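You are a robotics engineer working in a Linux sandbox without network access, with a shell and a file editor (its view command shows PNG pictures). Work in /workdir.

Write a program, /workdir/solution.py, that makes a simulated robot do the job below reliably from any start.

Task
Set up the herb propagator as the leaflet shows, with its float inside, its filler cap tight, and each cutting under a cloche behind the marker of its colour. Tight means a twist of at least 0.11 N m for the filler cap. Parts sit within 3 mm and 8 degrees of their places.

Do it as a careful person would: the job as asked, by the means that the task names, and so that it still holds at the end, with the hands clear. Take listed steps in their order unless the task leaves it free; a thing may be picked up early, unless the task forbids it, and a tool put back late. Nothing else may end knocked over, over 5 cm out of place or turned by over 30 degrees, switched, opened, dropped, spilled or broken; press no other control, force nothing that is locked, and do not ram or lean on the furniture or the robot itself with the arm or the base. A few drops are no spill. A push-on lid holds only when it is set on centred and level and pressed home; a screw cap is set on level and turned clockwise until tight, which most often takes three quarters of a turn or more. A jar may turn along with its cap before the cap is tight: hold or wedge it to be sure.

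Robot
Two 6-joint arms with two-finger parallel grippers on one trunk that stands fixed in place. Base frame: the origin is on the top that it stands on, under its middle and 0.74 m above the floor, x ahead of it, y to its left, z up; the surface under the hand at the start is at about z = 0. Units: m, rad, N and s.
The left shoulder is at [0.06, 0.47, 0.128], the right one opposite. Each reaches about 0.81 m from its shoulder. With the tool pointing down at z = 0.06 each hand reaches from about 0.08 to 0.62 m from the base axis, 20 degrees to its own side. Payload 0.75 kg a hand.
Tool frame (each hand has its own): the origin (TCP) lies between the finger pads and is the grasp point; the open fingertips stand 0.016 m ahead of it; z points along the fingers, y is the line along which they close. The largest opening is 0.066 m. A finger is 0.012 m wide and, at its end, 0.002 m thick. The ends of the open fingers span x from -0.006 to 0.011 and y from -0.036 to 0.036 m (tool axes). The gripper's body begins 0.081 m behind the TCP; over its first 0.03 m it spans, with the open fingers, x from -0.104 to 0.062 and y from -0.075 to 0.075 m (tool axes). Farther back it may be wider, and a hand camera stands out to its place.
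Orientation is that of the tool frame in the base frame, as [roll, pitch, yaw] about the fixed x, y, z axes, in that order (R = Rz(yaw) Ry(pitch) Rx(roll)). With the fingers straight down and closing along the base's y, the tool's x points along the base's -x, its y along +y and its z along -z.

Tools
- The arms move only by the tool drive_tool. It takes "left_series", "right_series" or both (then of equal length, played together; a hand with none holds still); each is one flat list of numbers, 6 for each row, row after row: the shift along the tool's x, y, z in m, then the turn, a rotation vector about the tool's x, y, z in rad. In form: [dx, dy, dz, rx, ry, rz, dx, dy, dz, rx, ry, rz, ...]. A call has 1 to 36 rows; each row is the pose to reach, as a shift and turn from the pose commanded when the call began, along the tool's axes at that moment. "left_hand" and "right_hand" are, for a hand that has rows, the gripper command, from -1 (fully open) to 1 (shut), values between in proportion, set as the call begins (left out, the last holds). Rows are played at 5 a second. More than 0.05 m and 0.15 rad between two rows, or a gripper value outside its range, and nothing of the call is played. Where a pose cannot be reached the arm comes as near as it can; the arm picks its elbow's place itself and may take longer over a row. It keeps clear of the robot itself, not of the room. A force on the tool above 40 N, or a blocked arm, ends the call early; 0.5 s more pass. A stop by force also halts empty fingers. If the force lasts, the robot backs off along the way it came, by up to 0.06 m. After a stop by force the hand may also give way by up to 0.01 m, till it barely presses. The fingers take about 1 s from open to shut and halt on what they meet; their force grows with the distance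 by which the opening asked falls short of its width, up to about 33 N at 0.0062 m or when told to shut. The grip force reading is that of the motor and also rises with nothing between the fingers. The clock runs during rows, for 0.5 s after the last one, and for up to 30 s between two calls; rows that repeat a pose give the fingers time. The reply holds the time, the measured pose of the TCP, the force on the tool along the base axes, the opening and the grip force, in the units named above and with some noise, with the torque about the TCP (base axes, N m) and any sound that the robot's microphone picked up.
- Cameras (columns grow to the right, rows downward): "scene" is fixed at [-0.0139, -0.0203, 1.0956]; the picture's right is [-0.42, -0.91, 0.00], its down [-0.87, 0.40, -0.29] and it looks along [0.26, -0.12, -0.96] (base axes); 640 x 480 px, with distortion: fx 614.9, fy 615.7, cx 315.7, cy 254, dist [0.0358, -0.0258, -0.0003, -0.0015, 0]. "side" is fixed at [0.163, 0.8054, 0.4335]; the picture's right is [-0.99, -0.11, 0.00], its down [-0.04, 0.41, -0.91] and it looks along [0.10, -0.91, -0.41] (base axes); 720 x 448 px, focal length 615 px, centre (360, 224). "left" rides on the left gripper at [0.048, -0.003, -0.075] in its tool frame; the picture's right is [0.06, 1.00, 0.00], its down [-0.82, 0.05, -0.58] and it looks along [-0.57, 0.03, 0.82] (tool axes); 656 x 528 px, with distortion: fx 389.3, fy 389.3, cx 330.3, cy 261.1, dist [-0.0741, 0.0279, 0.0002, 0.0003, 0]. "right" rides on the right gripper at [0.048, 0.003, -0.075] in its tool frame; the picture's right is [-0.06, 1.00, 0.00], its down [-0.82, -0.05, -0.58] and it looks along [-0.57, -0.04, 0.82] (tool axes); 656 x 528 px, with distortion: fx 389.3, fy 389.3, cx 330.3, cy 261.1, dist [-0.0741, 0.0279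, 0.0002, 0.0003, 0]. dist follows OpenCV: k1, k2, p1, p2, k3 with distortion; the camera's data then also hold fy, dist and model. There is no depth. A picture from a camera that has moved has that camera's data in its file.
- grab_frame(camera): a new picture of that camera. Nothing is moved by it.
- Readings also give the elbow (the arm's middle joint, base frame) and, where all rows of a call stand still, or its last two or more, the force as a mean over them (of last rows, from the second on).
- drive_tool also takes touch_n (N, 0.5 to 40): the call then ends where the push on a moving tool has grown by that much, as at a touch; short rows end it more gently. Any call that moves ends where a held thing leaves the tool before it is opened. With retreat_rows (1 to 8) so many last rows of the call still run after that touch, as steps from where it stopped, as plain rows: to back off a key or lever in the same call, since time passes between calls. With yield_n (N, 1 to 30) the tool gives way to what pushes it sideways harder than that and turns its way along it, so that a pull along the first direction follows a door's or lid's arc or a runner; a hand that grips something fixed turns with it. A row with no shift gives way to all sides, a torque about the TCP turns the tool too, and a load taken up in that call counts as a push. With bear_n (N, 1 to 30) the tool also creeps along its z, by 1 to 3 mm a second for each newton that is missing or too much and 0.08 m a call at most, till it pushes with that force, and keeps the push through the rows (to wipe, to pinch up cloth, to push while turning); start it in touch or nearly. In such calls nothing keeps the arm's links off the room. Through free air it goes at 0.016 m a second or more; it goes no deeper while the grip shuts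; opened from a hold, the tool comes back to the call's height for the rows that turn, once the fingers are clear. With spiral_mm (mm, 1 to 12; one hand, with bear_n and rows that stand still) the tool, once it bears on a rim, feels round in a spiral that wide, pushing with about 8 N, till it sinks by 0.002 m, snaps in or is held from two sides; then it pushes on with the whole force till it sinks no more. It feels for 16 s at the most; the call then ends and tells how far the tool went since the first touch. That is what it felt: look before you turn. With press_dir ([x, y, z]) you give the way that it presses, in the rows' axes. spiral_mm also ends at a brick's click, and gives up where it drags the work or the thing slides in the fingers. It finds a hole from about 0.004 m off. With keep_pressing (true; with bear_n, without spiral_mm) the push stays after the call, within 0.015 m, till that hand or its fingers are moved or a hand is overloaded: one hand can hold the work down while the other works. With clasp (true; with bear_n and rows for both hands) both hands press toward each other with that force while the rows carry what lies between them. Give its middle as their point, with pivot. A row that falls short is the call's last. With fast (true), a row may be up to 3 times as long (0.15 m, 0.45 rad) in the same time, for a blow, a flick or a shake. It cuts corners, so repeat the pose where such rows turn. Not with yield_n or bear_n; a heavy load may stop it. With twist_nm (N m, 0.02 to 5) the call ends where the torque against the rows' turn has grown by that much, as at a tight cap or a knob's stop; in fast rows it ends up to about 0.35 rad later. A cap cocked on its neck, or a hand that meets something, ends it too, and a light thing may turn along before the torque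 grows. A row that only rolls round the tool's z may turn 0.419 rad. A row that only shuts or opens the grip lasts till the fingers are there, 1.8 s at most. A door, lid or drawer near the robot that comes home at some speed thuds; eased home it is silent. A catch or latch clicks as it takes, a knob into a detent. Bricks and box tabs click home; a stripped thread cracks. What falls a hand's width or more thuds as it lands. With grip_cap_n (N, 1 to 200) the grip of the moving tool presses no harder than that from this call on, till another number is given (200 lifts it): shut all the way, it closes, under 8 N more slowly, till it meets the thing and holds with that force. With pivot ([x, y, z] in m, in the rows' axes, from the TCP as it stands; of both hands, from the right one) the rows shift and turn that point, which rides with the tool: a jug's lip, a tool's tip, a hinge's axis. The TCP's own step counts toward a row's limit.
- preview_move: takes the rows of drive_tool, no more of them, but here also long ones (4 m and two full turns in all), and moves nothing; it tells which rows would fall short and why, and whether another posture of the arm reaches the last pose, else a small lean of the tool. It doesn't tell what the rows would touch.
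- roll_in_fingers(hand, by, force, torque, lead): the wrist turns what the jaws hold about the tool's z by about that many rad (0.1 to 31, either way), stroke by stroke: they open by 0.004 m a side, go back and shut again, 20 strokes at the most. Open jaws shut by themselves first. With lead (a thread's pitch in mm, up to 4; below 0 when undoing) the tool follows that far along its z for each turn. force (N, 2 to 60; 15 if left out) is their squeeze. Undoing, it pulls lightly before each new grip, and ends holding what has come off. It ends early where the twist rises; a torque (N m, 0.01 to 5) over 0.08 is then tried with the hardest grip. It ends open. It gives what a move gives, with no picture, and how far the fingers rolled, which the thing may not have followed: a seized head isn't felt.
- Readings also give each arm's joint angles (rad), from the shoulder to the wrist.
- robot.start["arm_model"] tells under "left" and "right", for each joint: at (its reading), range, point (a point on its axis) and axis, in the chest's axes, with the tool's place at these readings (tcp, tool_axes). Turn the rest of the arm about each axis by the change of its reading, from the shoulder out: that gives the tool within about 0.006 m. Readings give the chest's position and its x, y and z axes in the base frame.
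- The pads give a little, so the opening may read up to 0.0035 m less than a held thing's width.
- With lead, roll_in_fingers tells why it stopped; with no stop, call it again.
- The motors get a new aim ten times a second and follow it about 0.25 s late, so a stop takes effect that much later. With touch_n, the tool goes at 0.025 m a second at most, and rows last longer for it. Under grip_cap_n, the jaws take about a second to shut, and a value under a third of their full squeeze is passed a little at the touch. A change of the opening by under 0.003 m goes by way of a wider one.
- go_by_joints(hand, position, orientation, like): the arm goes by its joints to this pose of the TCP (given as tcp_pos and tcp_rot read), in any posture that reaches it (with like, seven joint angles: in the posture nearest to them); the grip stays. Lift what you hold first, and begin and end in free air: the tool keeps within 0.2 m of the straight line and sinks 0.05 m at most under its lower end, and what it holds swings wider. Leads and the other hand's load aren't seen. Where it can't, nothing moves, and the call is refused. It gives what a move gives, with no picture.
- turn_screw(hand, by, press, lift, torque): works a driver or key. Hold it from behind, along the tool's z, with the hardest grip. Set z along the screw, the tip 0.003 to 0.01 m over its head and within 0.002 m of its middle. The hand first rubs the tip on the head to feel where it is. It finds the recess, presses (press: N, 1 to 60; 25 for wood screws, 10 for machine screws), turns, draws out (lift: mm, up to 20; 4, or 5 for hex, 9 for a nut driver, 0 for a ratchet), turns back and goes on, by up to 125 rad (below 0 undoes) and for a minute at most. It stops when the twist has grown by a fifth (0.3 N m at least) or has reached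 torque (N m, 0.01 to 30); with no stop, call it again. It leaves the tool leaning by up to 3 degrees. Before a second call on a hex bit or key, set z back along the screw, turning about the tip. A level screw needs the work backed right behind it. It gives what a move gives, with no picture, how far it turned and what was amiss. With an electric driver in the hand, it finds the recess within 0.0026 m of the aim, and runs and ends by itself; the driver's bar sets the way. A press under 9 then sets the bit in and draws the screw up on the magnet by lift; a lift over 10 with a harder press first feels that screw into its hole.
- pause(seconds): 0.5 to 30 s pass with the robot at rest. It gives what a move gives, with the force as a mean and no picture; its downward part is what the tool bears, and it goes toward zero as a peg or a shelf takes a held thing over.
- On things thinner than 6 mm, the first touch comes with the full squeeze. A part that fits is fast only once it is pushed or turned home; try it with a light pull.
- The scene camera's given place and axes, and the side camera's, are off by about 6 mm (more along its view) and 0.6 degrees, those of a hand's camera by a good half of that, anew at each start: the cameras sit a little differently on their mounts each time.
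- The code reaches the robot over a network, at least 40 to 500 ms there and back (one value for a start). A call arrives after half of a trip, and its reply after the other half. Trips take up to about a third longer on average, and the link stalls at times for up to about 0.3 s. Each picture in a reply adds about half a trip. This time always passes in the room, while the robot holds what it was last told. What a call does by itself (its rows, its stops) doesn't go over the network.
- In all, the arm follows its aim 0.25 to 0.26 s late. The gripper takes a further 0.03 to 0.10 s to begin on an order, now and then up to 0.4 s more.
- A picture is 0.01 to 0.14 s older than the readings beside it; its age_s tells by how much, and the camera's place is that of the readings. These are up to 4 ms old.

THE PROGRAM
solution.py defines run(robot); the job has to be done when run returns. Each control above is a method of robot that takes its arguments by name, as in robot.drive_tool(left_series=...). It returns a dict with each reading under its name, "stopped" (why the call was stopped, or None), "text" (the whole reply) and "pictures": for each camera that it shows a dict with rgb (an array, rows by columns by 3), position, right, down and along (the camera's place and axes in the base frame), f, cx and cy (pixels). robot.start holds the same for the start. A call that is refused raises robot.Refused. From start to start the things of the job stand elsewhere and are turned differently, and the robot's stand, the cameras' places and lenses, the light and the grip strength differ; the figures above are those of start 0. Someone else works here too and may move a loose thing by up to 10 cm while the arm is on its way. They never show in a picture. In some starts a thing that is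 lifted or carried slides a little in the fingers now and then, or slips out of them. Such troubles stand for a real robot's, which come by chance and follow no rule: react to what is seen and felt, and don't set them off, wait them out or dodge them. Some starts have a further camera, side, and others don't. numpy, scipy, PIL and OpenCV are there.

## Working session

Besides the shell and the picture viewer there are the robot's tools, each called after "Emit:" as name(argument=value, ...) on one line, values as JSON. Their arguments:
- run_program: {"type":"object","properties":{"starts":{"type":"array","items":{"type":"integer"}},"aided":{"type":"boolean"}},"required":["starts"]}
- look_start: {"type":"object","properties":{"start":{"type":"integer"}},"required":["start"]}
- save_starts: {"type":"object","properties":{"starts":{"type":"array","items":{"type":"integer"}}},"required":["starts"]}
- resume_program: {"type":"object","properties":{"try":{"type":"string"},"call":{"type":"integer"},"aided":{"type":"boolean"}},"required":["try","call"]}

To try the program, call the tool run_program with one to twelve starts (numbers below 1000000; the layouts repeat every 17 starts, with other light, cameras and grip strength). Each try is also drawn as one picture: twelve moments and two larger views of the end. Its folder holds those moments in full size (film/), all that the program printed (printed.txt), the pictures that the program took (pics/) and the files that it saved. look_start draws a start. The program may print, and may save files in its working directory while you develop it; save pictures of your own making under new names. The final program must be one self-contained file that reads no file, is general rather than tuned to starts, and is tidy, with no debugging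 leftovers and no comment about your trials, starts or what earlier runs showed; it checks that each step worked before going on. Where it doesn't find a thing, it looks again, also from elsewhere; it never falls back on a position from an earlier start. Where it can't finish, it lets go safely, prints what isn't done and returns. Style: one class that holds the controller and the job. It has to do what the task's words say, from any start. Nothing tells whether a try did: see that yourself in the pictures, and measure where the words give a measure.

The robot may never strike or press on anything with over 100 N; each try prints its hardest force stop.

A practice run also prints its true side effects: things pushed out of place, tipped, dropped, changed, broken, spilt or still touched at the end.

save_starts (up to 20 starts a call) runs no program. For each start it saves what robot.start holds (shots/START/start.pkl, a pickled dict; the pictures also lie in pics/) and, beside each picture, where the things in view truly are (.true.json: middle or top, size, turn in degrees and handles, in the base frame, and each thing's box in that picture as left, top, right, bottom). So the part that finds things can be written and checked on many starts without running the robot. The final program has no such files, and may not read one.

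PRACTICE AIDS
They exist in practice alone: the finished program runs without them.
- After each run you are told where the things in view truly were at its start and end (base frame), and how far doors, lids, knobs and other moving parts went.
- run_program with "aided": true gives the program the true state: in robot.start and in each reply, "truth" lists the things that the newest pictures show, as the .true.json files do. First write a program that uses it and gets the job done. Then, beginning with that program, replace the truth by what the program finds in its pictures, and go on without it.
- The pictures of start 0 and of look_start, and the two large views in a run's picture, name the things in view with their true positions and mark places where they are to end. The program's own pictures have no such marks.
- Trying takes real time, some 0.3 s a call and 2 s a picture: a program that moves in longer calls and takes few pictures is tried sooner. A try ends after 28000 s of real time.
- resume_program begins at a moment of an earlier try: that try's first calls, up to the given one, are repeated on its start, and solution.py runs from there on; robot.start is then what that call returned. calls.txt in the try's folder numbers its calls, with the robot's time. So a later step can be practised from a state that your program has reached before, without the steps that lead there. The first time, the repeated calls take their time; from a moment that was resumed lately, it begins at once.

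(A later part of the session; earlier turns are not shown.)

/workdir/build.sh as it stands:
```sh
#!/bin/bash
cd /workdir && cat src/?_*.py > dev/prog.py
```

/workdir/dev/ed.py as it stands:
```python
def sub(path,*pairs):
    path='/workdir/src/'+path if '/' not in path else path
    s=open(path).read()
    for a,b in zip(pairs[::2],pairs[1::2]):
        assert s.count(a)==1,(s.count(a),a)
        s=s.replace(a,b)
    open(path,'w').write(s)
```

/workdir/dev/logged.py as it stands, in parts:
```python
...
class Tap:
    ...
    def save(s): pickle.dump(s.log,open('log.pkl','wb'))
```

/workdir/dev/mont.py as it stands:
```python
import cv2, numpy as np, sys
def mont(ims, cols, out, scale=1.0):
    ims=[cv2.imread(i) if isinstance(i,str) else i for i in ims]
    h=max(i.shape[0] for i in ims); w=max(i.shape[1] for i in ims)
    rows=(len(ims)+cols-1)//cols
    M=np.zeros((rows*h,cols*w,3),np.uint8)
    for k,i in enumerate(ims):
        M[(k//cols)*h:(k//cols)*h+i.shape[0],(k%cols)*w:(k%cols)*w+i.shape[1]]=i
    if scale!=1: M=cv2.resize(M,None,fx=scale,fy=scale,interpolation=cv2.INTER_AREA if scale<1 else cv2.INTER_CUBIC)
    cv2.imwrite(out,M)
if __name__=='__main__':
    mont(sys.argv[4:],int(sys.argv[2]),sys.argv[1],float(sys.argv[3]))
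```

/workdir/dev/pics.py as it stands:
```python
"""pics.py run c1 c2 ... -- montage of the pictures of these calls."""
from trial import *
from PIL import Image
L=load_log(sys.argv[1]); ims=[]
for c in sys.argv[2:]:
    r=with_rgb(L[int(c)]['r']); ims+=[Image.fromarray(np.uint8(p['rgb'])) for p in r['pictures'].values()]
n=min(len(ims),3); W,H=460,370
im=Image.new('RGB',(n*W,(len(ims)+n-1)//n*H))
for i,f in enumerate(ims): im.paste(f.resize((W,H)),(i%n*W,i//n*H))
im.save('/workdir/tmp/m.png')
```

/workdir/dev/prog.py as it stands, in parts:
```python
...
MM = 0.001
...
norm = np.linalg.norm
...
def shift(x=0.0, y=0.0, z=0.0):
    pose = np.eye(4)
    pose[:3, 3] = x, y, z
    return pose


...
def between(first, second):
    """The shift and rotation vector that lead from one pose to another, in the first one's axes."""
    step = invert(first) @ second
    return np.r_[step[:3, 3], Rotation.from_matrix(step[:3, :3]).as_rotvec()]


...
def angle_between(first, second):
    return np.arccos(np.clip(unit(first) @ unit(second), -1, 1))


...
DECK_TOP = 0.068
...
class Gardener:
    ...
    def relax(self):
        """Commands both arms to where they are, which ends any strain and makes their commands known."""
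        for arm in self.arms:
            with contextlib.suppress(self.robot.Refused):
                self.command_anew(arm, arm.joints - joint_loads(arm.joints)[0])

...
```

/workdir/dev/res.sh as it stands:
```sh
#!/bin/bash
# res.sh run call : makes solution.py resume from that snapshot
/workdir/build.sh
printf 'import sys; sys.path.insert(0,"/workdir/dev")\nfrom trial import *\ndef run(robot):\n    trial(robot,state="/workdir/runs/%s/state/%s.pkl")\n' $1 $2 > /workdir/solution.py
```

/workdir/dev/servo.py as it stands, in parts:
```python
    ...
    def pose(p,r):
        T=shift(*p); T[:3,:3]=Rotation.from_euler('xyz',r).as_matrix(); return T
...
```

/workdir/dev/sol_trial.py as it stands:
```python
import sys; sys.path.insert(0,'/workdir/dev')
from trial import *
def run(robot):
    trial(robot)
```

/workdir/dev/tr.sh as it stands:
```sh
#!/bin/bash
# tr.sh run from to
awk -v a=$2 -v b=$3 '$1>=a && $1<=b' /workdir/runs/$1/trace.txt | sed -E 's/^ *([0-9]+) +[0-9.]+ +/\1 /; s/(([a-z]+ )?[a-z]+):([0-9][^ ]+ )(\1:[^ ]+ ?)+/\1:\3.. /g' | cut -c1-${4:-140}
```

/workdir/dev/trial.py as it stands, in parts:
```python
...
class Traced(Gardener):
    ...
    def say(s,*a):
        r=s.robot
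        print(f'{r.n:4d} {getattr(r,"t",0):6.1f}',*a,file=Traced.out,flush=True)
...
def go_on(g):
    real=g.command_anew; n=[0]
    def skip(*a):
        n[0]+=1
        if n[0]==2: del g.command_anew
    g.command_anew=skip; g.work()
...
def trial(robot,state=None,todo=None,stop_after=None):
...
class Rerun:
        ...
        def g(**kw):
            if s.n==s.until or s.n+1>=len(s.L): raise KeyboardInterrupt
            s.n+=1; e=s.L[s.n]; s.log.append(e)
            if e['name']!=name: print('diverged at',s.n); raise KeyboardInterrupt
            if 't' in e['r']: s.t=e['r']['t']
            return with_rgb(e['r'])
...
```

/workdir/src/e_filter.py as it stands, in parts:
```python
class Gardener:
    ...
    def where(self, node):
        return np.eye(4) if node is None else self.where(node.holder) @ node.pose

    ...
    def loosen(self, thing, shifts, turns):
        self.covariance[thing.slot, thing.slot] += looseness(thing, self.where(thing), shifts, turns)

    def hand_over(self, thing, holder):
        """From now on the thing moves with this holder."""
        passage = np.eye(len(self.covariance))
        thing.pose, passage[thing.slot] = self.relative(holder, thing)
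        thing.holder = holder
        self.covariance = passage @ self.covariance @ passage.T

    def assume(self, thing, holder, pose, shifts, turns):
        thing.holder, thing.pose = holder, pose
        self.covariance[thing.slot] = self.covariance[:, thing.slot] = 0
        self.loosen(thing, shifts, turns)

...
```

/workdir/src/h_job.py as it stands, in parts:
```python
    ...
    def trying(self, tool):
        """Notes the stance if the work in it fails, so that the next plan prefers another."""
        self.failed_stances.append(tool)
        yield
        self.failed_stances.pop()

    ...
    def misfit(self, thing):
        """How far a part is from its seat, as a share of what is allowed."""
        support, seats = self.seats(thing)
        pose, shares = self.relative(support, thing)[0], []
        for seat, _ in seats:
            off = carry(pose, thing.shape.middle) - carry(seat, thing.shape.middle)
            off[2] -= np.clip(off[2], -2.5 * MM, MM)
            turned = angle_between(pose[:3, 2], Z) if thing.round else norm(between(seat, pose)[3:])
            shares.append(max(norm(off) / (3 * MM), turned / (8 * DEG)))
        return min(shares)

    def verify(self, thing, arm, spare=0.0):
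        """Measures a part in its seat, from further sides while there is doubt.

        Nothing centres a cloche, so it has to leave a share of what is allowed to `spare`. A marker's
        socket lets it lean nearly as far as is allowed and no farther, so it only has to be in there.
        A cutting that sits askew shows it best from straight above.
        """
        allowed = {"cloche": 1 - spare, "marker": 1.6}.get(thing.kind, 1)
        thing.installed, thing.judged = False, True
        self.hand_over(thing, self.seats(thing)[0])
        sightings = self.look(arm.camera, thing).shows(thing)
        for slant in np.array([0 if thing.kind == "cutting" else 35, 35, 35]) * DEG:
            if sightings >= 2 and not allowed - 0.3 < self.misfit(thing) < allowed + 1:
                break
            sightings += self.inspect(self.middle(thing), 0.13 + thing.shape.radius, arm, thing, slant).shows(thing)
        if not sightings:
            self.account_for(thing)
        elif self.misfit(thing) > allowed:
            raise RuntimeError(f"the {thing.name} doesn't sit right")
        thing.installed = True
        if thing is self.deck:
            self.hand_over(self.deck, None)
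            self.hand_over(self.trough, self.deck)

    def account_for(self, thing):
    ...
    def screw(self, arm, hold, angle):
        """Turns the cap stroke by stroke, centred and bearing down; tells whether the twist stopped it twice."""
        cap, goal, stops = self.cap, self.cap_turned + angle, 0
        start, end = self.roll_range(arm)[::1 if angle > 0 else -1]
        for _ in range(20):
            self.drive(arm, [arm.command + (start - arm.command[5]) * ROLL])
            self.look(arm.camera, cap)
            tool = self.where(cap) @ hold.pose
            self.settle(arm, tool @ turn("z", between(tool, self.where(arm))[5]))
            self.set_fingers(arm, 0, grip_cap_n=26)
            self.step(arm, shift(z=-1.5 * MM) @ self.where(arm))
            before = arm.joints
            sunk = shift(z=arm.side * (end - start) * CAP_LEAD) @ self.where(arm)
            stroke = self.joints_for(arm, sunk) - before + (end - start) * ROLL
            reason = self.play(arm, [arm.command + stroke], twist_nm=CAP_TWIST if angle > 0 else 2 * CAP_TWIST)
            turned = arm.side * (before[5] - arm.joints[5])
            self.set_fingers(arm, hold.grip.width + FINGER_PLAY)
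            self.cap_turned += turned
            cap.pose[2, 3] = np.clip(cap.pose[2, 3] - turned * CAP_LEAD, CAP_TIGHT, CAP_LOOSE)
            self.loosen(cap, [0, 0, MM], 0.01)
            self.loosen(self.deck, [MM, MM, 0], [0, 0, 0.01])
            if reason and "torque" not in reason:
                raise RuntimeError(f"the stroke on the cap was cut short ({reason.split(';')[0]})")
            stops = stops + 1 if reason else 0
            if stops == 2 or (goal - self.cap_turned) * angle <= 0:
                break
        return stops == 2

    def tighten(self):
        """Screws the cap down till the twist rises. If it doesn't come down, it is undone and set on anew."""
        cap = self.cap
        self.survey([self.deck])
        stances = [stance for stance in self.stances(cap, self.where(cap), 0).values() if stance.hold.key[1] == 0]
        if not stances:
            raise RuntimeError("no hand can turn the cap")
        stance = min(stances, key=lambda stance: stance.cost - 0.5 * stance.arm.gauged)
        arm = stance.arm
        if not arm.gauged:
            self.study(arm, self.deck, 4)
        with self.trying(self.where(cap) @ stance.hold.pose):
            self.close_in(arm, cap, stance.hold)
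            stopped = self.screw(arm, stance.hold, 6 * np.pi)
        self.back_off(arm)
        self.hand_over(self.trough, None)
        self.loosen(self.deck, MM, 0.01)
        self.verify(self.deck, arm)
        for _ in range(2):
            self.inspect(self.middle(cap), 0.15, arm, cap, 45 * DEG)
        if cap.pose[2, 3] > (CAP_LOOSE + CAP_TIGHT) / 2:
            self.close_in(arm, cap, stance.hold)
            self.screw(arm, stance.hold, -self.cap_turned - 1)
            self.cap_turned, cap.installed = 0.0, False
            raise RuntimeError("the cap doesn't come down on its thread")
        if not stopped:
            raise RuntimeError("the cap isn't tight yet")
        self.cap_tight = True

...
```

```bash
cd /workdir/dev; python - <<'EOF'
from ed import sub
sub('h_job.py',
'''        """How far a part is from its seat, as a share of what is allowed."""
''','''        """How far a part is from its seat, as a share of what is allowed. The deck is in if it lies low and level."""
''',
'''            turned = angle_between(pose[:3, 2], Z) if thing.round else norm(between(seat, pose)[3:])
''','''            tilt = angle_between(pose[:3, 2], Z)
            turned = tilt if thing.round else norm(between(seat, pose)[3:])
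            if thing is self.deck:
                off, turned = off * (0.3, 0.3, 2), max(turned, 5 * tilt)
''',
'''            self.hand_over(self.trough, self.deck)
''','''            self.assume(self.trough, self.deck, shift(z=-DECK_TOP), 0.5 * MM, 0.003)
''',
'''        with self.trying(self.where(cap) @ stance.hold.pose):
''','''        self.hand_over(self.trough, None)
        with self.trying(self.where(cap) @ stance.hold.pose):
''',
'''        self.hand_over(self.trough, None)
        self.loosen(self.deck, MM, 0.01)
''','''        self.loosen(self.deck, MM, 0.01)
''',
'''            self.loosen(self.deck, [MM, MM, 0], [0, 0, 0.01])
''','''            for body in (self.deck, self.trough):
                self.loosen(body, [MM, MM, 0], [0, 0, 0.01])
''')
EOF
../build.sh; python lint.py
cat > ../solution.py <<'EOF'
import sys; sys.path.insert(0,"/workdir/dev")
from trial import *
def todo(g):
    g.relax(); g.cap_tight=False
    old=Traced.__new__(Traced); old.__dict__.update(pickle.load(open("/workdir/runs/033_start139/state/143.pkl",'rb')))
    g.assume(g.trough,None,old.where(old.trough),[MM,MM,.3*MM],[.002,.002,.01]); g.loosen(g.deck,MM,0.01)
    try: g.verify(g.deck,g.arms[0])
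    except RuntimeError as e: g.say(e)
    Traced.until=time.time()+240
    go_on(g)
def run(robot):
    trial(robot,state="/workdir/runs/033_start139/state/205.pkl",todo=todo,stop_after='the pot')
EOF
```

```text
unused function run
unused function __init__
```

Emit:
resume_program(try="033_start139", call=205, aided=true)

```text
start 139: the program ran to its end; ended at 541 s after 105 calls; force stops 0; side effects: none; picture: runs/041_start139/film.png
truly, at the start (base frame, m): stoneware trough middle [0.332, -0.051, 0.031], turned -93.0 degrees; level float middle [0.222, 0.317, 0.048], turned -90.0 degrees; pot deck middle [0.4, 0.353, 0.027], turned -77.0 degrees; net pot middle [0.529, -0.396, 0.024], turned -123.0 degrees; basil cutting middle [0.308, -0.415, 0.047], turned -90.0 degrees; basil marker middle [0.218, -0.335, 0.034], turned -90.0 degrees; cloche middle [0.252, 0.245, 0.051], turned -90.0 degrees; net pot middle [0.192, -0.112, 0.024], turned 124.0 degrees; sage cutting middle [0.308, -0.255, 0.047], turned -90.0 degrees; sage marker middle [0.218, -0.41, 0.034], turned -90.0 degrees; cloche middle [0.212, 0.152, 0.051], turned -90.0 degrees; net pot middle [0.427, -0.527, 0.021], turned -5.0 degrees; oregano cutting middle [0.308, -0.335, 0.047], turned -90.0 degrees; oregano marker middle [0.218, -0.26, 0.034], turned -90.0 degrees; cloche middle [0.3, 0.158, 0.051], turned -90.0 degrees; filler cap middle [0.282, 0.318, 0.016], turned -90.0 degrees
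truly, at the end (base frame, m): stoneware trough middle [0.332, -0.051, 0.031], turned -93.0 degrees; level float middle [0.299, -0.088, 0.046], turned -107.0 degrees; pot deck middle [0.332, -0.051, 0.072], turned -92.0 degrees; net pot middle [0.529, -0.396, 0.024], turned -123.0 degrees; basil cutting middle [0.308, -0.415, 0.047], turned -90.0 degrees; basil marker middle [0.218, -0.335, 0.034], turned -90.0 degrees; cloche middle [0.252, 0.244, 0.051], turned -90.0 degrees; net pot middle [0.192, -0.112, 0.024], turned 124.0 degrees; sage cutting middle [0.308, -0.255, 0.047], turned -90.0 degrees; sage marker middle [0.218, -0.41, 0.034], turned -90.0 degrees; cloche middle [0.212, 0.152, 0.051], turned -90.0 degrees; net pot middle [0.427, -0.527, 0.021], turned -5.0 degrees; oregano cutting middle [0.308, -0.335, 0.047], turned -90.0 degrees; oregano marker middle [0.218, -0.26, 0.034], turned -90.0 degrees; cloche middle [0.3, 0.158, 0.051], turned -90.0 degrees; filler cap middle [0.3, -0.012, 0.085], turned -11.0 degrees
The propagator is set up.
GRADE pot 213.2/0, red cutting 442.8/0, cloche 156.9/0, red marker 373.3/0, pot 173.0/0, blue cutting 212.4/0, cloche 224.0/0, blue marker 372.8/0, pot 160.3/0, yellow cutting 216.8/0, cloche 294.9/0, yellow marker 164.4/0
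time 541 calls 105 cpu 30
```

```bash
cd /workdir && dev/tr.sh 041_start139 0 200 170 | grep -v "travel\|step" | head -50
```

```text
3 look#46 left  trough:0.62/s0/e0.14 deck:0.51/s7/e0.55X .. chg[1.8 1.3 4.0] tilt3.8 ERR[-0.0 3.4 0.3]-0
5 look#47 left  trough:0.93/s0/e0.22 deck:0.94/s0/e0.65 chg[0.0 0.0 0.1] tilt3.8 ERR[0.0 3.4 0.4]-0
5 VERIFY deck False [-1.3 7.4 71.9] rot [3.8 -0.1 0.9]
5 the deck doesn't sit right
5 == SNAP put the deck in cpu 21
7 PLAN deck right (0, -10, 1) 0.3 seat [339 -48 79]
10 look#48 right  deck:0.97/s0/e0.64 chg[-0.0 -0.2 0.0] tilt3.9 ERR[-0.0 3.2 0.4]-0
12 look#49 right  deck:0.96/s4/e0.72 chg[-0.1 -0.4 0.0] tilt3.9 ERR[-0.1 2.8 0.4]-0
14 look#50 right  deck:0.97/s3/e0.72 chg[0.0 -0.1 0.0] tilt3.9 ERR[-0.1 2.7 0.4]-0
16 look#51 right  deck:0.92/s14/e0.70 chg[-0.0 -0.2 -0.1] tilt3.9 ERR[-0.2 2.6 0.3]-0
19 look#52 right  deck:0.89/s0/e0.32 chg[-0.0 0.0 0.0] tilt3.9 ERR[-0.2 2.6 0.3]-0
21 look#53 right  deck:0.83/s1/e0.23 chg[-0.0 -0.0 0.0] tilt3.8 ERR[-0.2 2.6 0.3]-0
27 advance left -1.3
28 fingers 0.0 -> 10.7 g33
32 look#54 right  deck:0.93/s0/e0.20 chg[-0.1 -0.3 0.5] tilt3.8 ERR[-0.4 2.6 -0.5]-0
35 look#55 right  deck:0.94/s0/e0.20 chg[-0.0 -0.0 0.0] tilt0.4 ERR[0.1 2.3 -0.0]0
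37 look#56 right  deck:0.87/s0/e0.20 chg[-0.0 -0.0 0.0] tilt0.1 ERR[-0.6 2.2 0.5]0
43 advance left 2.0
44 look#57 right  deck:0.92/s0/e0.18 chg[-0.1 0.0 0.0] tilt0.2 ERR[0.3 1.9 0.1]0
45 fingers 30.7 -> 30.7 g0
49 look#58 right  deck:0.91/s3/e0.40 chg[-1.7 0.5 -1.7] tilt0.0 ERR[-0.4 2.4 -1.6]0
51 look#59 right  deck:0.86/s4/e0.69 chg[0.1 0.0 0.3] tilt0.1 ERR[-0.3 2.5 -1.4]0
51 VERIFY deck True [0.0 0.0 68.0] rot [0.0 0.0 0.0]
51 == SNAP tighten the cap cpu 25
56 look#60 right  deck:0.97/s2/e0.40 cap:0.95/s1/e1.00 chg[-0.1 0.1 0.0] tilt1.9 ERR[-0.6 2.3 0.0]2
60 look#61 right  deck:0.96/s16/e0.30 cap:0.33/s0/e1.00X .. chg[-0.9 -0.6 -1.5] tilt3.9 ERR[-1.5 1.6 -1.4]4
67 advance left 0.1
69 look#62 right  cap:0.55/s1/e1.00 .. chg[2.2 -0.0 0.4] tilt3.5 ERR[-0.4 2.6 -0.9]4
75 fingers 0.0 -> 28.4 g24
77 ! drive_tool stopped in row 3 (right hand): the torque grew by the amount asked; the commanded pose is now the measured one [] 
80 fingers 40.0 -> 40.1 g0
82 look#63 right  deck:0.61/s4/e0.12X cap:1.00/s2/e1.00 chg[0.5 1.3 -0.0] tilt3.5 ERR[0.1 2.8 -0.9]3
88 fingers 0.0 -> 27.9 g25
90 ! drive_tool stopped in row 3 (right hand): the torque grew by the amount asked; the commanded pose is now the measured one [] 
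93 fingers 40.0 -> 40.1 g0
97 look#64 right  deck:0.96/s3/e0.42 chg[1.3 -1.4 -0.2] tilt0.2 ERR[0.2 2.1 -1.6]0
99 look#65 right  trough:0.95/s0/e0.20 deck:0.92/s8/e0.69 chg[0.1 -0.2 0.5] tilt0.3 ERR[0.4 1.9 -1.1]0
99 VERIFY deck True [0.0 0.0 68.0] rot [0.0 0.0 0.0]
101 look#66 right  deck:0.89/s4/e0.40 cap:0.98/s4/e1.00 chg[-0.8 0.4 0.3] tilt2.2 ERR[0.2 1.6 -0.5]2
103 look#67 right  deck:0.96/s4/e0.42 cap:1.00/s0/e1.00 chg[0.1 0.3 0.0] tilt1.9 ERR[0.3 1.9 -0.5]2
104 TROUBLE The propagator is set up.
```

```bash
cd /workdir && dev/res.sh 033_start133 677
```

```text
(no output)
```

Emit:
resume_program(try="033_start133", call=677, aided=true)

```text
start 133: the program ran to its end; ended at 1121 s after 135 calls; force stops 0; side effects: none; picture: runs/042_start133/film.png
truly, at the start (base frame, m): stoneware trough middle [0.181, 0.048, 0.031], turned 92.0 degrees; level float middle [0.22, 0.41, 0.048], turned -88.0 degrees; pot deck middle [0.397, 0.33, 0.034], turned -88.0 degrees; net pot middle [0.562, -0.326, 0.024], turned -71.0 degrees; basil cutting middle [0.326, -0.308, 0.047], turned -92.0 degrees; basil marker middle [0.239, -0.224, 0.034], turned -92.0 degrees; cloche middle [0.252, 0.337, 0.051], turned -88.0 degrees; net pot middle [0.115, -0.235, 0.024], turned 40.0 degrees; sage cutting middle [0.332, -0.148, 0.047], turned -92.0 degrees; sage marker middle [0.237, -0.299, 0.034], turned -92.0 degrees; cloche middle [0.215, 0.244, 0.051], turned -88.0 degrees; net pot middle [0.438, -0.256, 0.032], turned 163.0 degrees; oregano cutting middle [0.329, -0.227, 0.047], turned -92.0 degrees; oregano marker middle [0.242, -0.15, 0.034], turned -92.0 degrees; cloche middle [0.302, 0.252, 0.051], turned -88.0 degrees; filler cap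 middle [0.298, 0.403, 0.016], turned -11.0 degrees
truly, at the end (base frame, m): stoneware trough middle [0.181, 0.047, 0.031], turned 91.0 degrees; level float middle [0.21, 0.086, 0.046], turned -138.0 degrees; pot deck middle [0.18, 0.048, 0.072], turned 92.0 degrees; net pot middle [0.159, 0.123, 0.056], turned -44.0 degrees; basil cutting middle [0.162, -0.027, 0.091], turned -53.0 degrees; basil marker middle [0.221, -0.026, 0.094], turned 92.0 degrees; cloche middle [0.161, 0.047, 0.111], turned -130.0 degrees; net pot middle [0.163, -0.027, 0.056], turned -2.0 degrees; sage cutting middle [0.161, 0.047, 0.091], turned -78.0 degrees; sage marker middle [0.22, 0.049, 0.094], turned -89.0 degrees; cloche middle [0.159, 0.122, 0.111], turned -95.0 degrees; net pot middle [0.162, 0.047, 0.056], turned -85.0 degrees; oregano cutting middle [0.159, 0.122, 0.091], turned 125.0 degrees; oregano marker middle [0.219, 0.123, 0.094], turned 92.0 degrees; cloche middle [0.163, -0.028, 0.111], turned -130.0 degrees; filler cap middle [0.215, 0.011, 0.085], turned 42.0 degrees
The propagator is set up.
GRADE yellow marker 2.1/0
time 1121 calls 135 cpu 57
```

```bash
cd /workdir && dev/tr.sh 042_start133 0 900 170 | grep -v "travel\|step" | head -50
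```

```text
0 == SNAP put the red marker in cpu 1
4 look#144 right  deck:0.95/s2/e0.41
6 look#145 right  blue marker:0.79/s7/e0.88 .. chg[-0.6 -5.4 9.3] tilt87.8 ERR[-0.2 -0.9 -3.6]11
6 PLAN blue marker right (4, -90, 1) 9.3 TABLE [303 -157 14]
9 look#146 right  blue marker:0.67/s1/e0.77 .. chg[-2.3 -0.5 1.8] tilt76.1 ERR[-1.3 -1.3 -0.9]-1
12 look#147 right  blue marker:0.91/s1/e0.78 chg[0.4 -0.1 0.3] tilt76.0 ERR[-0.9 -1.5 -0.5]-1
20 advance left 2.5
21 fingers 0.0 -> 11.2 g16
25 look#148 right  blue marker:0.88/s0/e0.63 chg[0.2 0.2 0.1] tilt75.9 ERR[-1.6 -1.6 -0.8]-0
26 ! drive_tool stopped in row 10 (right hand): the held thing left the tool; the commanded pose is now the measured one [] 
28 TROUBLE Setback: the right arm's move was cut short (stopped in row 10 (right hand): the held thing left the tool).
28 == SNAP put the red marker in cpu 20
32 look#149 right  deck:1.00/s0/e0.14
34 look#150 right  blue marker:0.99/s3/e1.00 chg[0.3 1.6 1.0] tilt97.6 ERR[-0.7 -2.0 -1.4]-5
34 PLAN blue marker left (3, 50, 0) 6.3 seat [341 -85 7]
38 look#151 left  blue marker:0.63/s1/e1.00 .. chg[0.5 0.1 0.9] tilt103.9 ERR[-0.2 -2.0 -0.5]1
41 look#152 left  blue marker:1.00/s1/e1.00 chg[0.2 -0.1 0.1] tilt103.8 ERR[-0.0 -2.2 -0.3]1
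47 advance left -0.4
48 fingers 0.0 -> 37.2 g15
52 look#153 left  blue marker:0.89/s0/e1.00 .. chg[0.2 -0.2 -0.0] tilt103.6 ERR[0.3 -2.2 0.0]1
55 look#154 left  blue marker:0.96/s0/e0.80 chg[-0.0 -0.0 0.1] tilt0.6 ERR[-0.4 -0.4 -1.2]1
61 look#155 left  deck:0.92/s5/e0.13 blue marker:1.00/s0/e0.66 chg[-0.0 -0.5 0.1] tilt0.3 ERR[-0.1 -0.2 -1.2]-1
71 advance left 1.1
72 look#156 left  deck:0.91/s3/e0.14 blue marker:0.96/s0/e0.54 chg[0.0 0.2 -0.0] tilt0.2 ERR[0.0 -1.3 -1.2]-1
73 fingers 57.2 -> 56.8 g0
77 look#157 left  deck:0.98/s0/e0.38 blue marker:1.00/s0/e0.53 chg[-0.5 0.3 0.0] tilt0.5 ERR[-0.5 -1.0 -1.2]1
79 look#158 left  deck:0.99/s3/e0.33 blue marker:1.00/s1/e0.51 chg[-0.0 -0.2 -0.1] tilt0.7 ERR[-0.5 -1.2 -1.3]1
79 VERIFY blue marker True [-0.1 -39.6 -0.4] rot [-0.5 0.3 0.1]
79 == SNAP put the red marker in cpu 40
81 PLAN red marker right (1, 0, 1) 0.7 seat [239 -226 33]
85 look#159 right  red marker:1.00/s0/e0.52 chg[0.2 0.2 -0.0] tilt0.6 ERR[-0.2 -0.6 -0.9]1
87 look#160 right  red marker:1.00/s0/e0.54 chg[-0.0 -0.1 -0.2] tilt0.8 ERR[-0.3 -0.7 -1.1]1
93 advance left -0.0
94 fingers 0.0 -> 37.0 g16
98 look#161 right  red marker:0.99/s0/e0.70 chg[-0.4 -0.1 -0.1] tilt0.7 ERR[-0.9 -0.9 -1.5]-0
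101 look#162 right  deck:0.93/s1/e0.23 red marker:0.40/s0/e1.00X .. chg[0.6 -0.2 -4.3] tilt0.7 ERR[-0.4 -1.1 -1.7]1
103 look#163 right  deck:0.97/s1/e0.20 red marker:1.00/s0/e0.66 chg[-0.1 0.0 -0.2] tilt0.5 ERR[-0.3 -0.7 -1.5]-1
110 advance left 0.8
111 look#164 right  deck:0.97/s0/e0.17 red marker:0.98/s0/e0.54 chg[0.0 -0.1 0.0] tilt0.3 ERR[-0.5 -1.0 -1.5]-1
112 fingers 57.0 -> 56.9 g0
116 look#165 right  deck:0.98/s0/e0.27 red marker:0.96/s6/e0.52 chg[-2.1 -0.0 0.8] tilt5.2 ERR[-0.5 -1.1 -0.5]0
118 look#166 right  deck:0.96/s1/e0.24 red marker:1.00/s0/e0.56 chg[-0.1 -0.2 -0.3] tilt5.5 ERR[-0.6 -1.2 -0.8]1
118 VERIFY red marker True [-75.0 -40.8 0.1] rot [-5.4 -0.2 -0.3]
118 == SNAP check it all over cpu 55
123 look#167 left  deck:0.90/s1/e0.30 cloche:0.79/s0/e0.89 chg[-0.2 0.1 0.1] tilt0.2 ERR[0.1 -0.9 -1.3]0
125 look#168 left  deck:1.00/s0/e0.15 cloche:0.73/s0/e0.93 chg[-0.1 0.0 0.0] tilt0.2 ERR[-0.1 -0.6 -1.2]0
127 look#169 left  deck:0.85/s0/e0.18 cloche:0.81/s0/e1.00 chg[-0.2 0.0 -0.1] tilt0.3 ERR[-0.2 -0.6 -1.1]0
129 look#170 left  deck:0.94/s1/e0.20 red marker:0.97/s0/e0.56 chg[-0.1 -0.2 -0.2] tilt5.7 ERR[-0.7 -1.3 -1.0]1
131 look#171 left  deck:0.96/s0/e0.36 blue marker:1.00/s0/e0.55 chg[-0.0 0.1 -0.1] tilt0.6 ERR[-0.5 -0.9 -1.3]1
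133 look#172 left  deck:0.98/s0/e0.13 yellow marker:1.00/s1/e0.55 chg[0.1 -0.1 -0.1] tilt0.4 ERR[-0.5 -0.8 -1.1]0
```

```bash
cd /workdir/dev && cp sol_trial.py ../solution.py; python pics.py 042_start133 6 34 38 79 129 131
```

```text
(no output)
```

View /workdir/tmp/m.png

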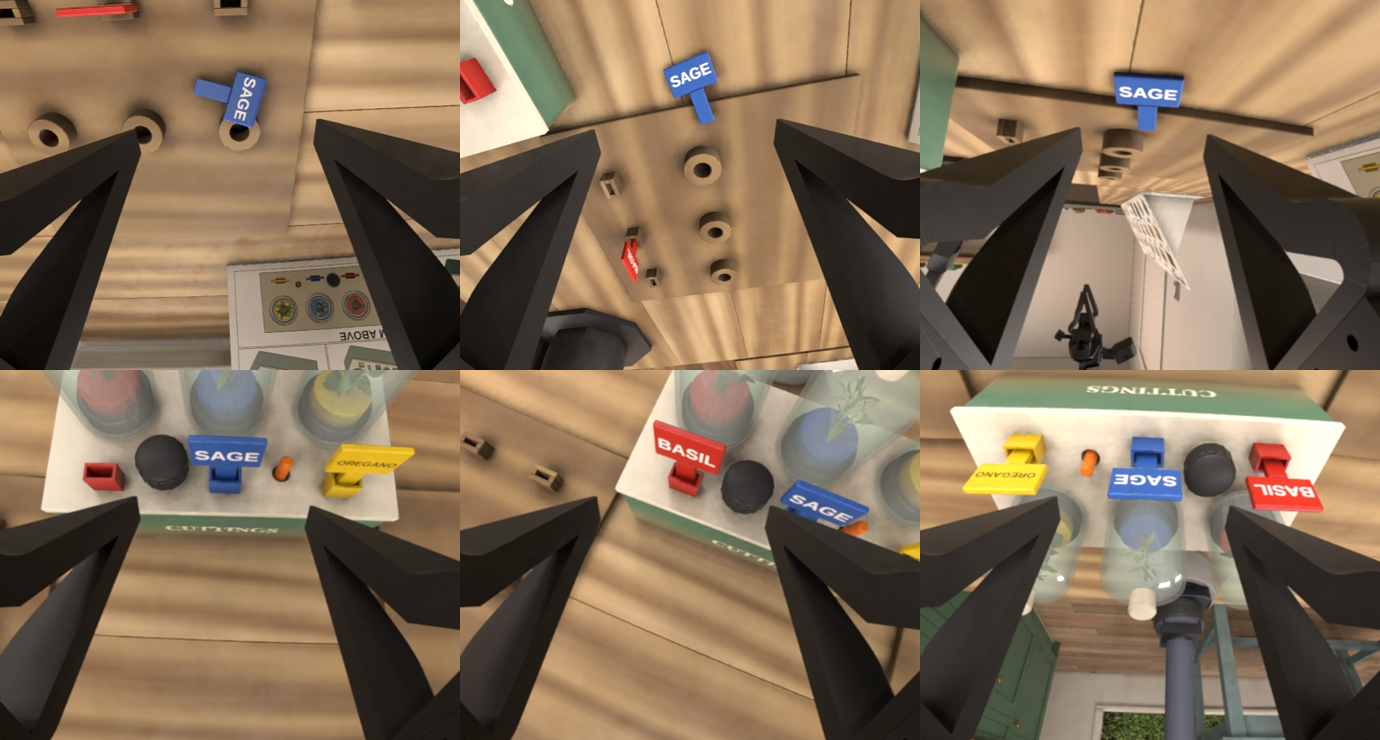

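```bash
cd /workdir && cp dev/prog.py solution.py
```

```text
(no output)
```

Emit:
run_program(starts=[164,156])

```text
start 164: the program ran to its end; ended at 1031 s after 844 calls; force stops 0; side effects: none; picture: runs/043_start164/film.png
truly, at the start (base frame, m): stoneware trough middle [0.32, 0.04, 0.031], turned -84.0 degrees; level float middle [0.173, 0.414, 0.048], turned -86.0 degrees; pot deck middle [0.353, 0.34, 0.034], turned -86.0 degrees; net pot middle [0.094, -0.244, 0.021], turned 96.0 degrees; basil cutting middle [0.285, -0.32, 0.047], turned -90.0 degrees; basil marker middle [0.195, -0.24, 0.034], turned -90.0 degrees; cloche middle [0.189, 0.337, 0.051], turned 8.0 degrees; net pot middle [0.145, -0.036, 0.024], turned 139.0 degrees; sage cutting middle [0.285, -0.16, 0.047], turned -90.0 degrees; sage marker middle [0.195, -0.315, 0.034], turned -90.0 degrees; cloche middle [0.173, 0.248, 0.051], turned -86.0 degrees; net pot middle [0.277, -0.429, 0.021], turned -34.0 degrees; oregano cutting middle [0.285, -0.239, 0.047], turned -90.0 degrees; oregano marker middle [0.195, -0.165, 0.034], turned -90.0 degrees; cloche middle [0.261, 0.259, 0.051], turned -86.0 degrees; filler cap middle [0.233, 0.417, 0.016], turned -86.0 degrees
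truly, at the end (base frame, m): stoneware trough middle [0.321, 0.04, 0.031], turned -84.0 degrees; level float middle [0.294, 0.0, 0.046], turned -82.0 degrees; pot deck middle [0.32, 0.039, 0.072], turned -84.0 degrees; net pot middle [0.34, 0.04, 0.056], turned 76.0 degrees; basil cutting middle [0.331, 0.116, 0.091], turned 15.0 degrees; basil marker middle [0.273, 0.111, 0.094], turned -84.0 degrees; cloche middle [0.33, 0.116, 0.111], turned -8.0 degrees; net pot middle [0.331, 0.115, 0.056], turned -147.0 degrees; sage cutting middle [0.339, 0.041, 0.091], turned -50.0 degrees; sage marker middle [0.28, 0.036, 0.094], turned -84.0 degrees; cloche middle [0.346, -0.034, 0.111], turned -66.0 degrees; net pot middle [0.346, -0.033, 0.056], turned -178.0 degrees; oregano cutting middle [0.346, -0.032, 0.091], turned -92.0 degrees; oregano marker middle [0.287, -0.039, 0.094], turned -84.0 degrees; cloche middle [0.338, 0.04, 0.111], turned -95.0 degrees; filler cap middle [0.282, 0.073, 0.085], turned -167.0 degrees
Setback: the left arm would fall short.
Setback: the left arm would fall short.
Setback: the float doesn't go into its place.
The propagator is set up.

start 156: the program ran to its end; ended at 6240 s after 2447 calls; force stops 0; side effects: none; picture: runs/043_start156/film.png
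truly, at the start (base frame, m): stoneware trough middle [0.332, -0.051, 0.031], turned -93.0 degrees; level float middle [0.222, 0.317, 0.048], turned -90.0 degrees; pot deck middle [0.4, 0.353, 0.027], turned -77.0 degrees; net pot middle [0.529, -0.396, 0.024], turned -123.0 degrees; basil cutting middle [0.308, -0.415, 0.047], turned -90.0 degrees; basil marker middle [0.218, -0.335, 0.034], turned -90.0 degrees; cloche middle [0.252, 0.245, 0.051], turned -90.0 degrees; net pot middle [0.192, -0.112, 0.024], turned 124.0 degrees; sage cutting middle [0.308, -0.255, 0.047], turned -90.0 degrees; sage marker middle [0.218, -0.41, 0.034], turned -90.0 degrees; cloche middle [0.212, 0.152, 0.051], turned -90.0 degrees; net pot middle [0.427, -0.527, 0.021], turned -5.0 degrees; oregano cutting middle [0.308, -0.335, 0.047], turned -90.0 degrees; oregano marker middle [0.218, -0.26, 0.034], turned -90.0 degrees; cloche middle [0.3, 0.158, 0.051], turned -90.0 degrees; filler cap middle [0.282, 0.318, 0.016], turned -90.0 degrees
truly, at the end (base frame, m): stoneware trough middle [0.332, -0.053, 0.031], turned -92.0 degrees; level float middle [0.301, -0.089, 0.046], turned -115.0 degrees; pot deck middle [0.333, -0.052, 0.072], turned -92.0 degrees; net pot middle [0.351, -0.052, 0.056], turned 9.0 degrees; basil cutting middle [0.355, 0.022, 0.091], turned -72.0 degrees; basil marker middle [0.295, 0.024, 0.094], turned -93.0 degrees; cloche middle [0.35, -0.051, 0.111], turned -134.0 degrees; net pot middle [0.354, 0.022, 0.056], turned -155.0 degrees; sage cutting middle [0.351, -0.052, 0.091], turned -69.0 degrees; sage marker middle [0.239, -0.078, 0.016], turned -90.0 degrees; cloche middle [0.355, 0.022, 0.111], turned -88.0 degrees; net pot middle [0.35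, -0.128, 0.056], turned -179.0 degrees; oregano cutting middle [0.349, -0.128, 0.091], turned -71.0 degrees; oregano marker middle [0.29, -0.125, 0.094], turned -92.0 degrees; cloche middle [0.349, -0.127, 0.111], turned -57.0 degrees; filler cap middle [0.3, -0.013, 0.085], turned -14.0 degrees
Setback: the deck doesn't sit right.
Setback: the pot isn't where it was.
Setback: the blue marker has swung in the fingers.
Setback: the blue marker doesn't sit right.
Setback: the fingers closed to 0.0 mm on the blue marker.
Setback: the blue marker isn't to be seen.
Setback: the blue marker isn't to be seen.
Setback: the blue marker isn't to be seen.
Setback: the blue marker isn't to be seen.
Setback: the blue marker isn't to be seen.
Setback: the blue marker isn't to be seen.
Setback: the blue marker isn't to be seen.
Setback: the blue marker isn't to be seen.
Setback: the blue marker isn't to be seen.
Setback: the blue marker isn't to be seen.
Setback: the blue marker isn't to be seen.
Setback: the blue marker isn't to be seen.
Setback: the blue marker isn't to be seen.
Setback: the blue marker isn't to be seen.
Setback: the blue marker isn't to be seen.
Setback: the blue marker isn't to be seen.
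Setback: the blue marker isn't to be seen.
Setback: the blue marker isn't where it was.
Setback: the blue marker isn't to be seen.
Setback: the blue marker isn't to be seen.
Setback: the blue marker isn't to be seen.
Setback: the blue marker isn't to be seen.
Setback: the blue marker isn't to be seen.
Setback: the blue marker isn't to be seen.
Setback: the blue marker isn't to be seen.
Setback: the blue marker isn't to be seen.
Setback: the blue marker isn't to be seen.
Setback: the blue marker isn't to be seen.
Setback: the blue marker isn't to be seen.
Setback: the blue marker isn't to be seen.
Not done: put the blue marker in, check it all over.
```

```bash
cd /workdir && cp dev/sol_trial.py solution.py; ls runs/043_start164
```

```text
calls.txt
film
film.png
pics
printed.txt
solution.py
```

```bash
cd /workdir/runs/043_start156 && head -3 printed.txt; sed -n '1,3p' calls.txt | cut -c1-200; grep -n "grip_cap" calls.txt | cut -c1-100 | tail -5; ls pics | grep png | wc -l; ls pics | grep png | sed -n '170,215p' | tr '\n' ' '
```

```text
Setback: the deck doesn't sit right.
Setback: the pot isn't where it was.
Setback: the blue marker has swung in the fingers.
1 2.4 s go_by_joints
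2 4.0 s go_by_joints
3 5.1 s go_by_joints
845
1342_right.png 1344_right.png 1346_right.png 1348_right.png 1351_left.png 1354_right.png 1357_left.png 1361_right.png 1364_left.png 1366_left.png 1368_scene.png 1370_right.png 1374_right.png 1376_scene.png 1378_right.png 1380_right.png 1382_right.png 1384_right.png 1386_right.png 1388_right.png 138_left.png 1390_right.png 1392_right.png 1394_right.png 1396_right.png 1398_right.png 1400_right.png 1402_right.png 1405_left.png 1408_right.png 1411_left.png 1413_left.png 1415_left.png 1418_scene.png 1420_right.png 1424_right.png 1426_right.png 1428_scene.png 1430_right.png 1432_right.png 1434_right.png 1436_right.png 1438_right.png 143_left.png 1440_right.png 1442_right.png 
```

View /workdir/runs/043_start156/film.png

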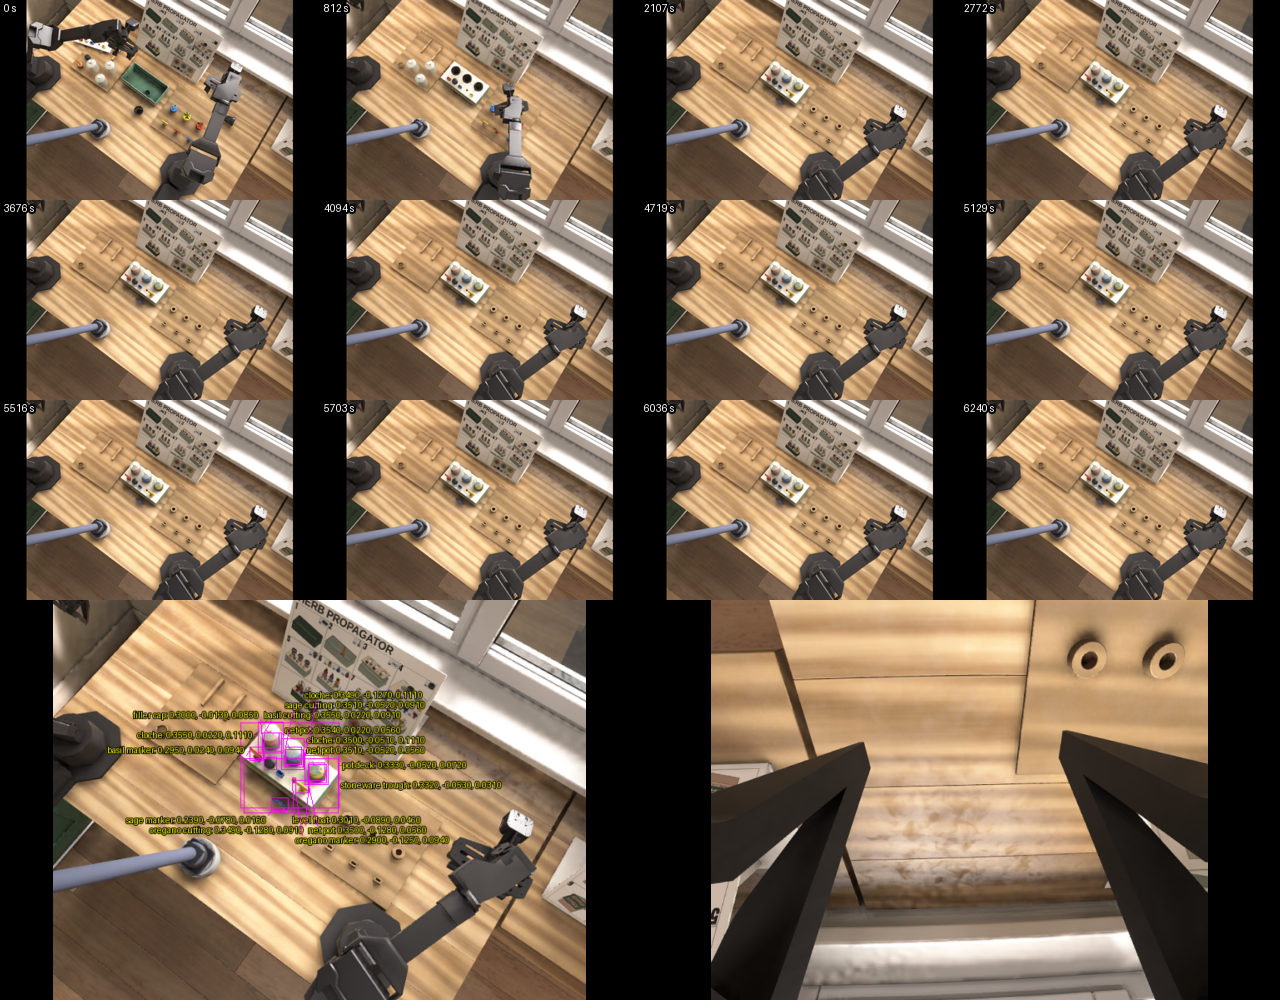

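```bash
cd /workdir/dev && cat > raw.py <<'EOF'
"""raw.py run from to [cols] -- montage of a run's picture files."""
from PIL import Image,ImageDraw
import glob,sys
num=lambda f:int(f.split('/')[-1].split('_')[0])
fs=sorted([f for f in glob.glob(f'/workdir/runs/{sys.argv[1]}/pics/*.png') if int(sys.argv[2])<=num(f)<=int(sys.argv[3])],key=num)
n=int(sys.argv[4]) if len(sys.argv)>4 else 6; W=1380//n; H=W*528//656
im=Image.new('RGB',(n*W,(len(fs)+n-1)//n*H))
for i,f in enumerate(fs):
    im.paste(Image.open(f).resize((W,H)),(i%n*W,i//n*H)); ImageDraw.Draw(im).text((i%n*W+3,i//n*H+3),str(num(f)),fill='red')
im.save('/workdir/tmp/m.png')
EOF
python raw.py 043_start156 900 1030 7
```

```text
(no output)
```

View /workdir/tmp/m.png

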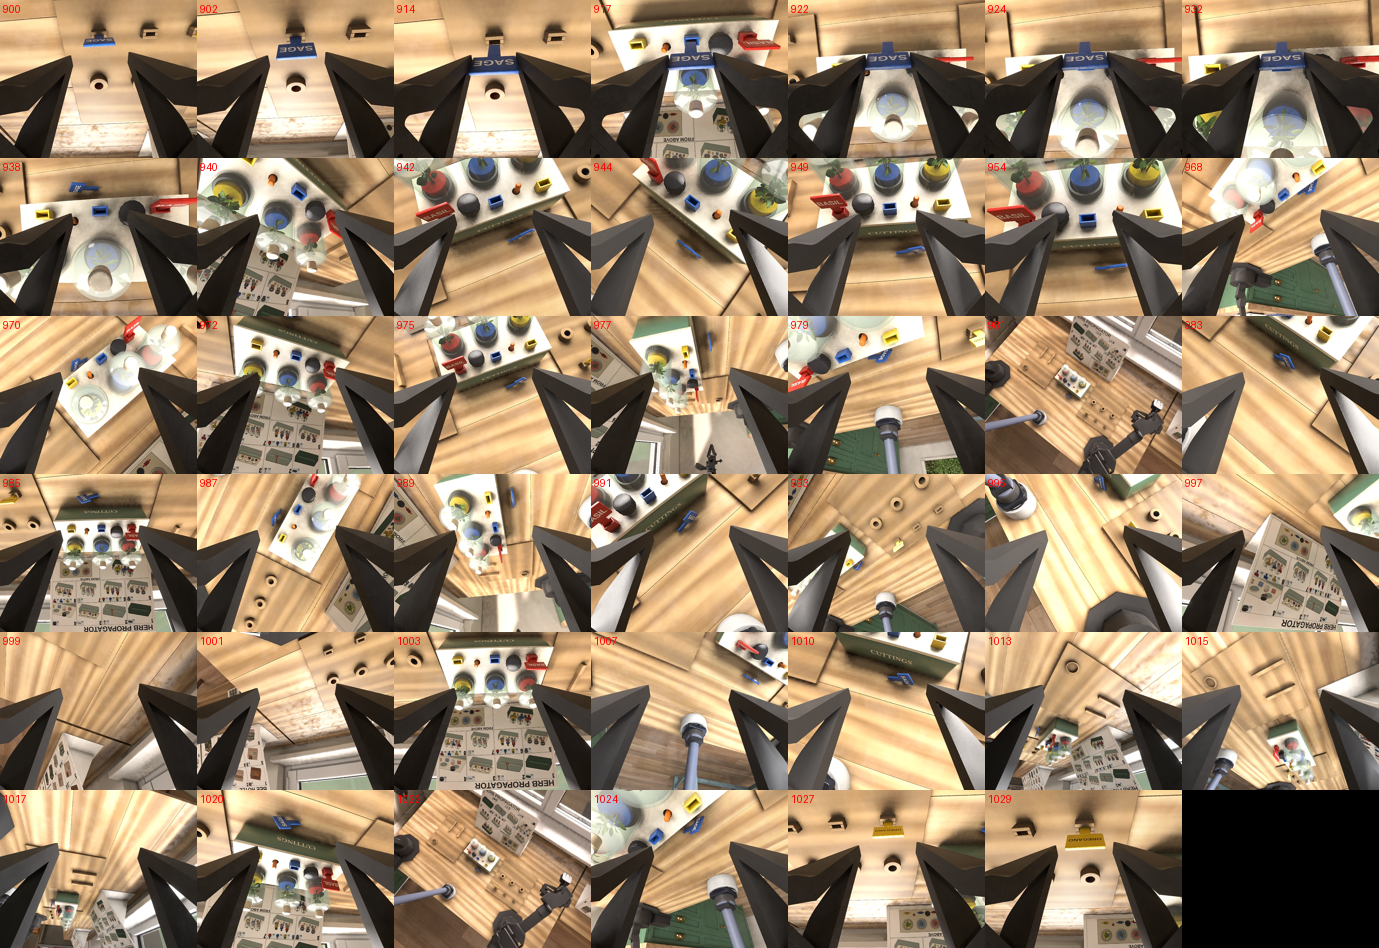

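```bash
cd /workdir/dev && grep -n "def fit_picture" -A14 tools.py; grep -n "def mont" -A3 tools.py; cat ../runs/043_start156/pics/914_right.json | head -c 700; python - <<'EOF'
from PIL import Image
im=Image.new('RGB',(1380,400))
for i,n in enumerate((914,917,924)):
    im.paste(Image.open(f'/workdir/runs/043_start156/pics/{n}_right.png').crop((220,110,450,310)).resize((460,400),Image.BICUBIC),(460*i,0))
im.save('/workdir/tmp/m.png')
EOF
```

```text
71:def fit_picture(view,fit,size=500,pad=15):
72-    seen=carry(fit.pose,fit.edges.points); P=pixels(view,spots_of(seen))
73-    lo=np.maximum(P.min(0)-pad,0).astype(int); hi=np.minimum(P.max(0)+pad,view.size).astype(int); k=size/(hi-lo).max()
74-    im=cv2.resize(np.ascontiguousarray(view.rgb[lo[1]:hi[1],lo[0]:hi[0],::-1]).astype(np.uint8),None,fx=k,fy=k,interpolation=cv2.INTER_CUBIC)
75-    for p,m in zip(P,fit.matched): cv2.circle(im,tuple(int(round(v)) for v in (p-lo+.5)*k-.5),1,(255,255,0) if m else (255,0,255),-1)
76-    cv2.putText(im,f'{fit.share:.2f} s{fit.surprise:.0f} e{fit.edges.exposed:.2f}',(3,14),0,0.5,(0,0,255),1)
77-    return im
78-class Spy(Gardener):
79-    def measure(s,view,thing,*a,**k):
80-        f=super().measure(view,thing,*a,**k)
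81-        if not hasattr(s,'fits'): s.fits=[]
82-        if f: s.fits.append((view,thing,f))
83-        return f
{"position": [0.1709, -0.4087, 0.1605], "right": [0.0984, 0.9942, -0.0437], "down": [0.7905, -0.0514, 0.6104], "along": [0.6046, -0.0946, -0.7909], "f": 389.3, "cx": 330.3, "cy": 261.1, "fy": 389.3, "dist": [-0.0741, 0.0279, 0.0002, 0.0003, 0], "model": "radial", "age_s": 0.04}
```

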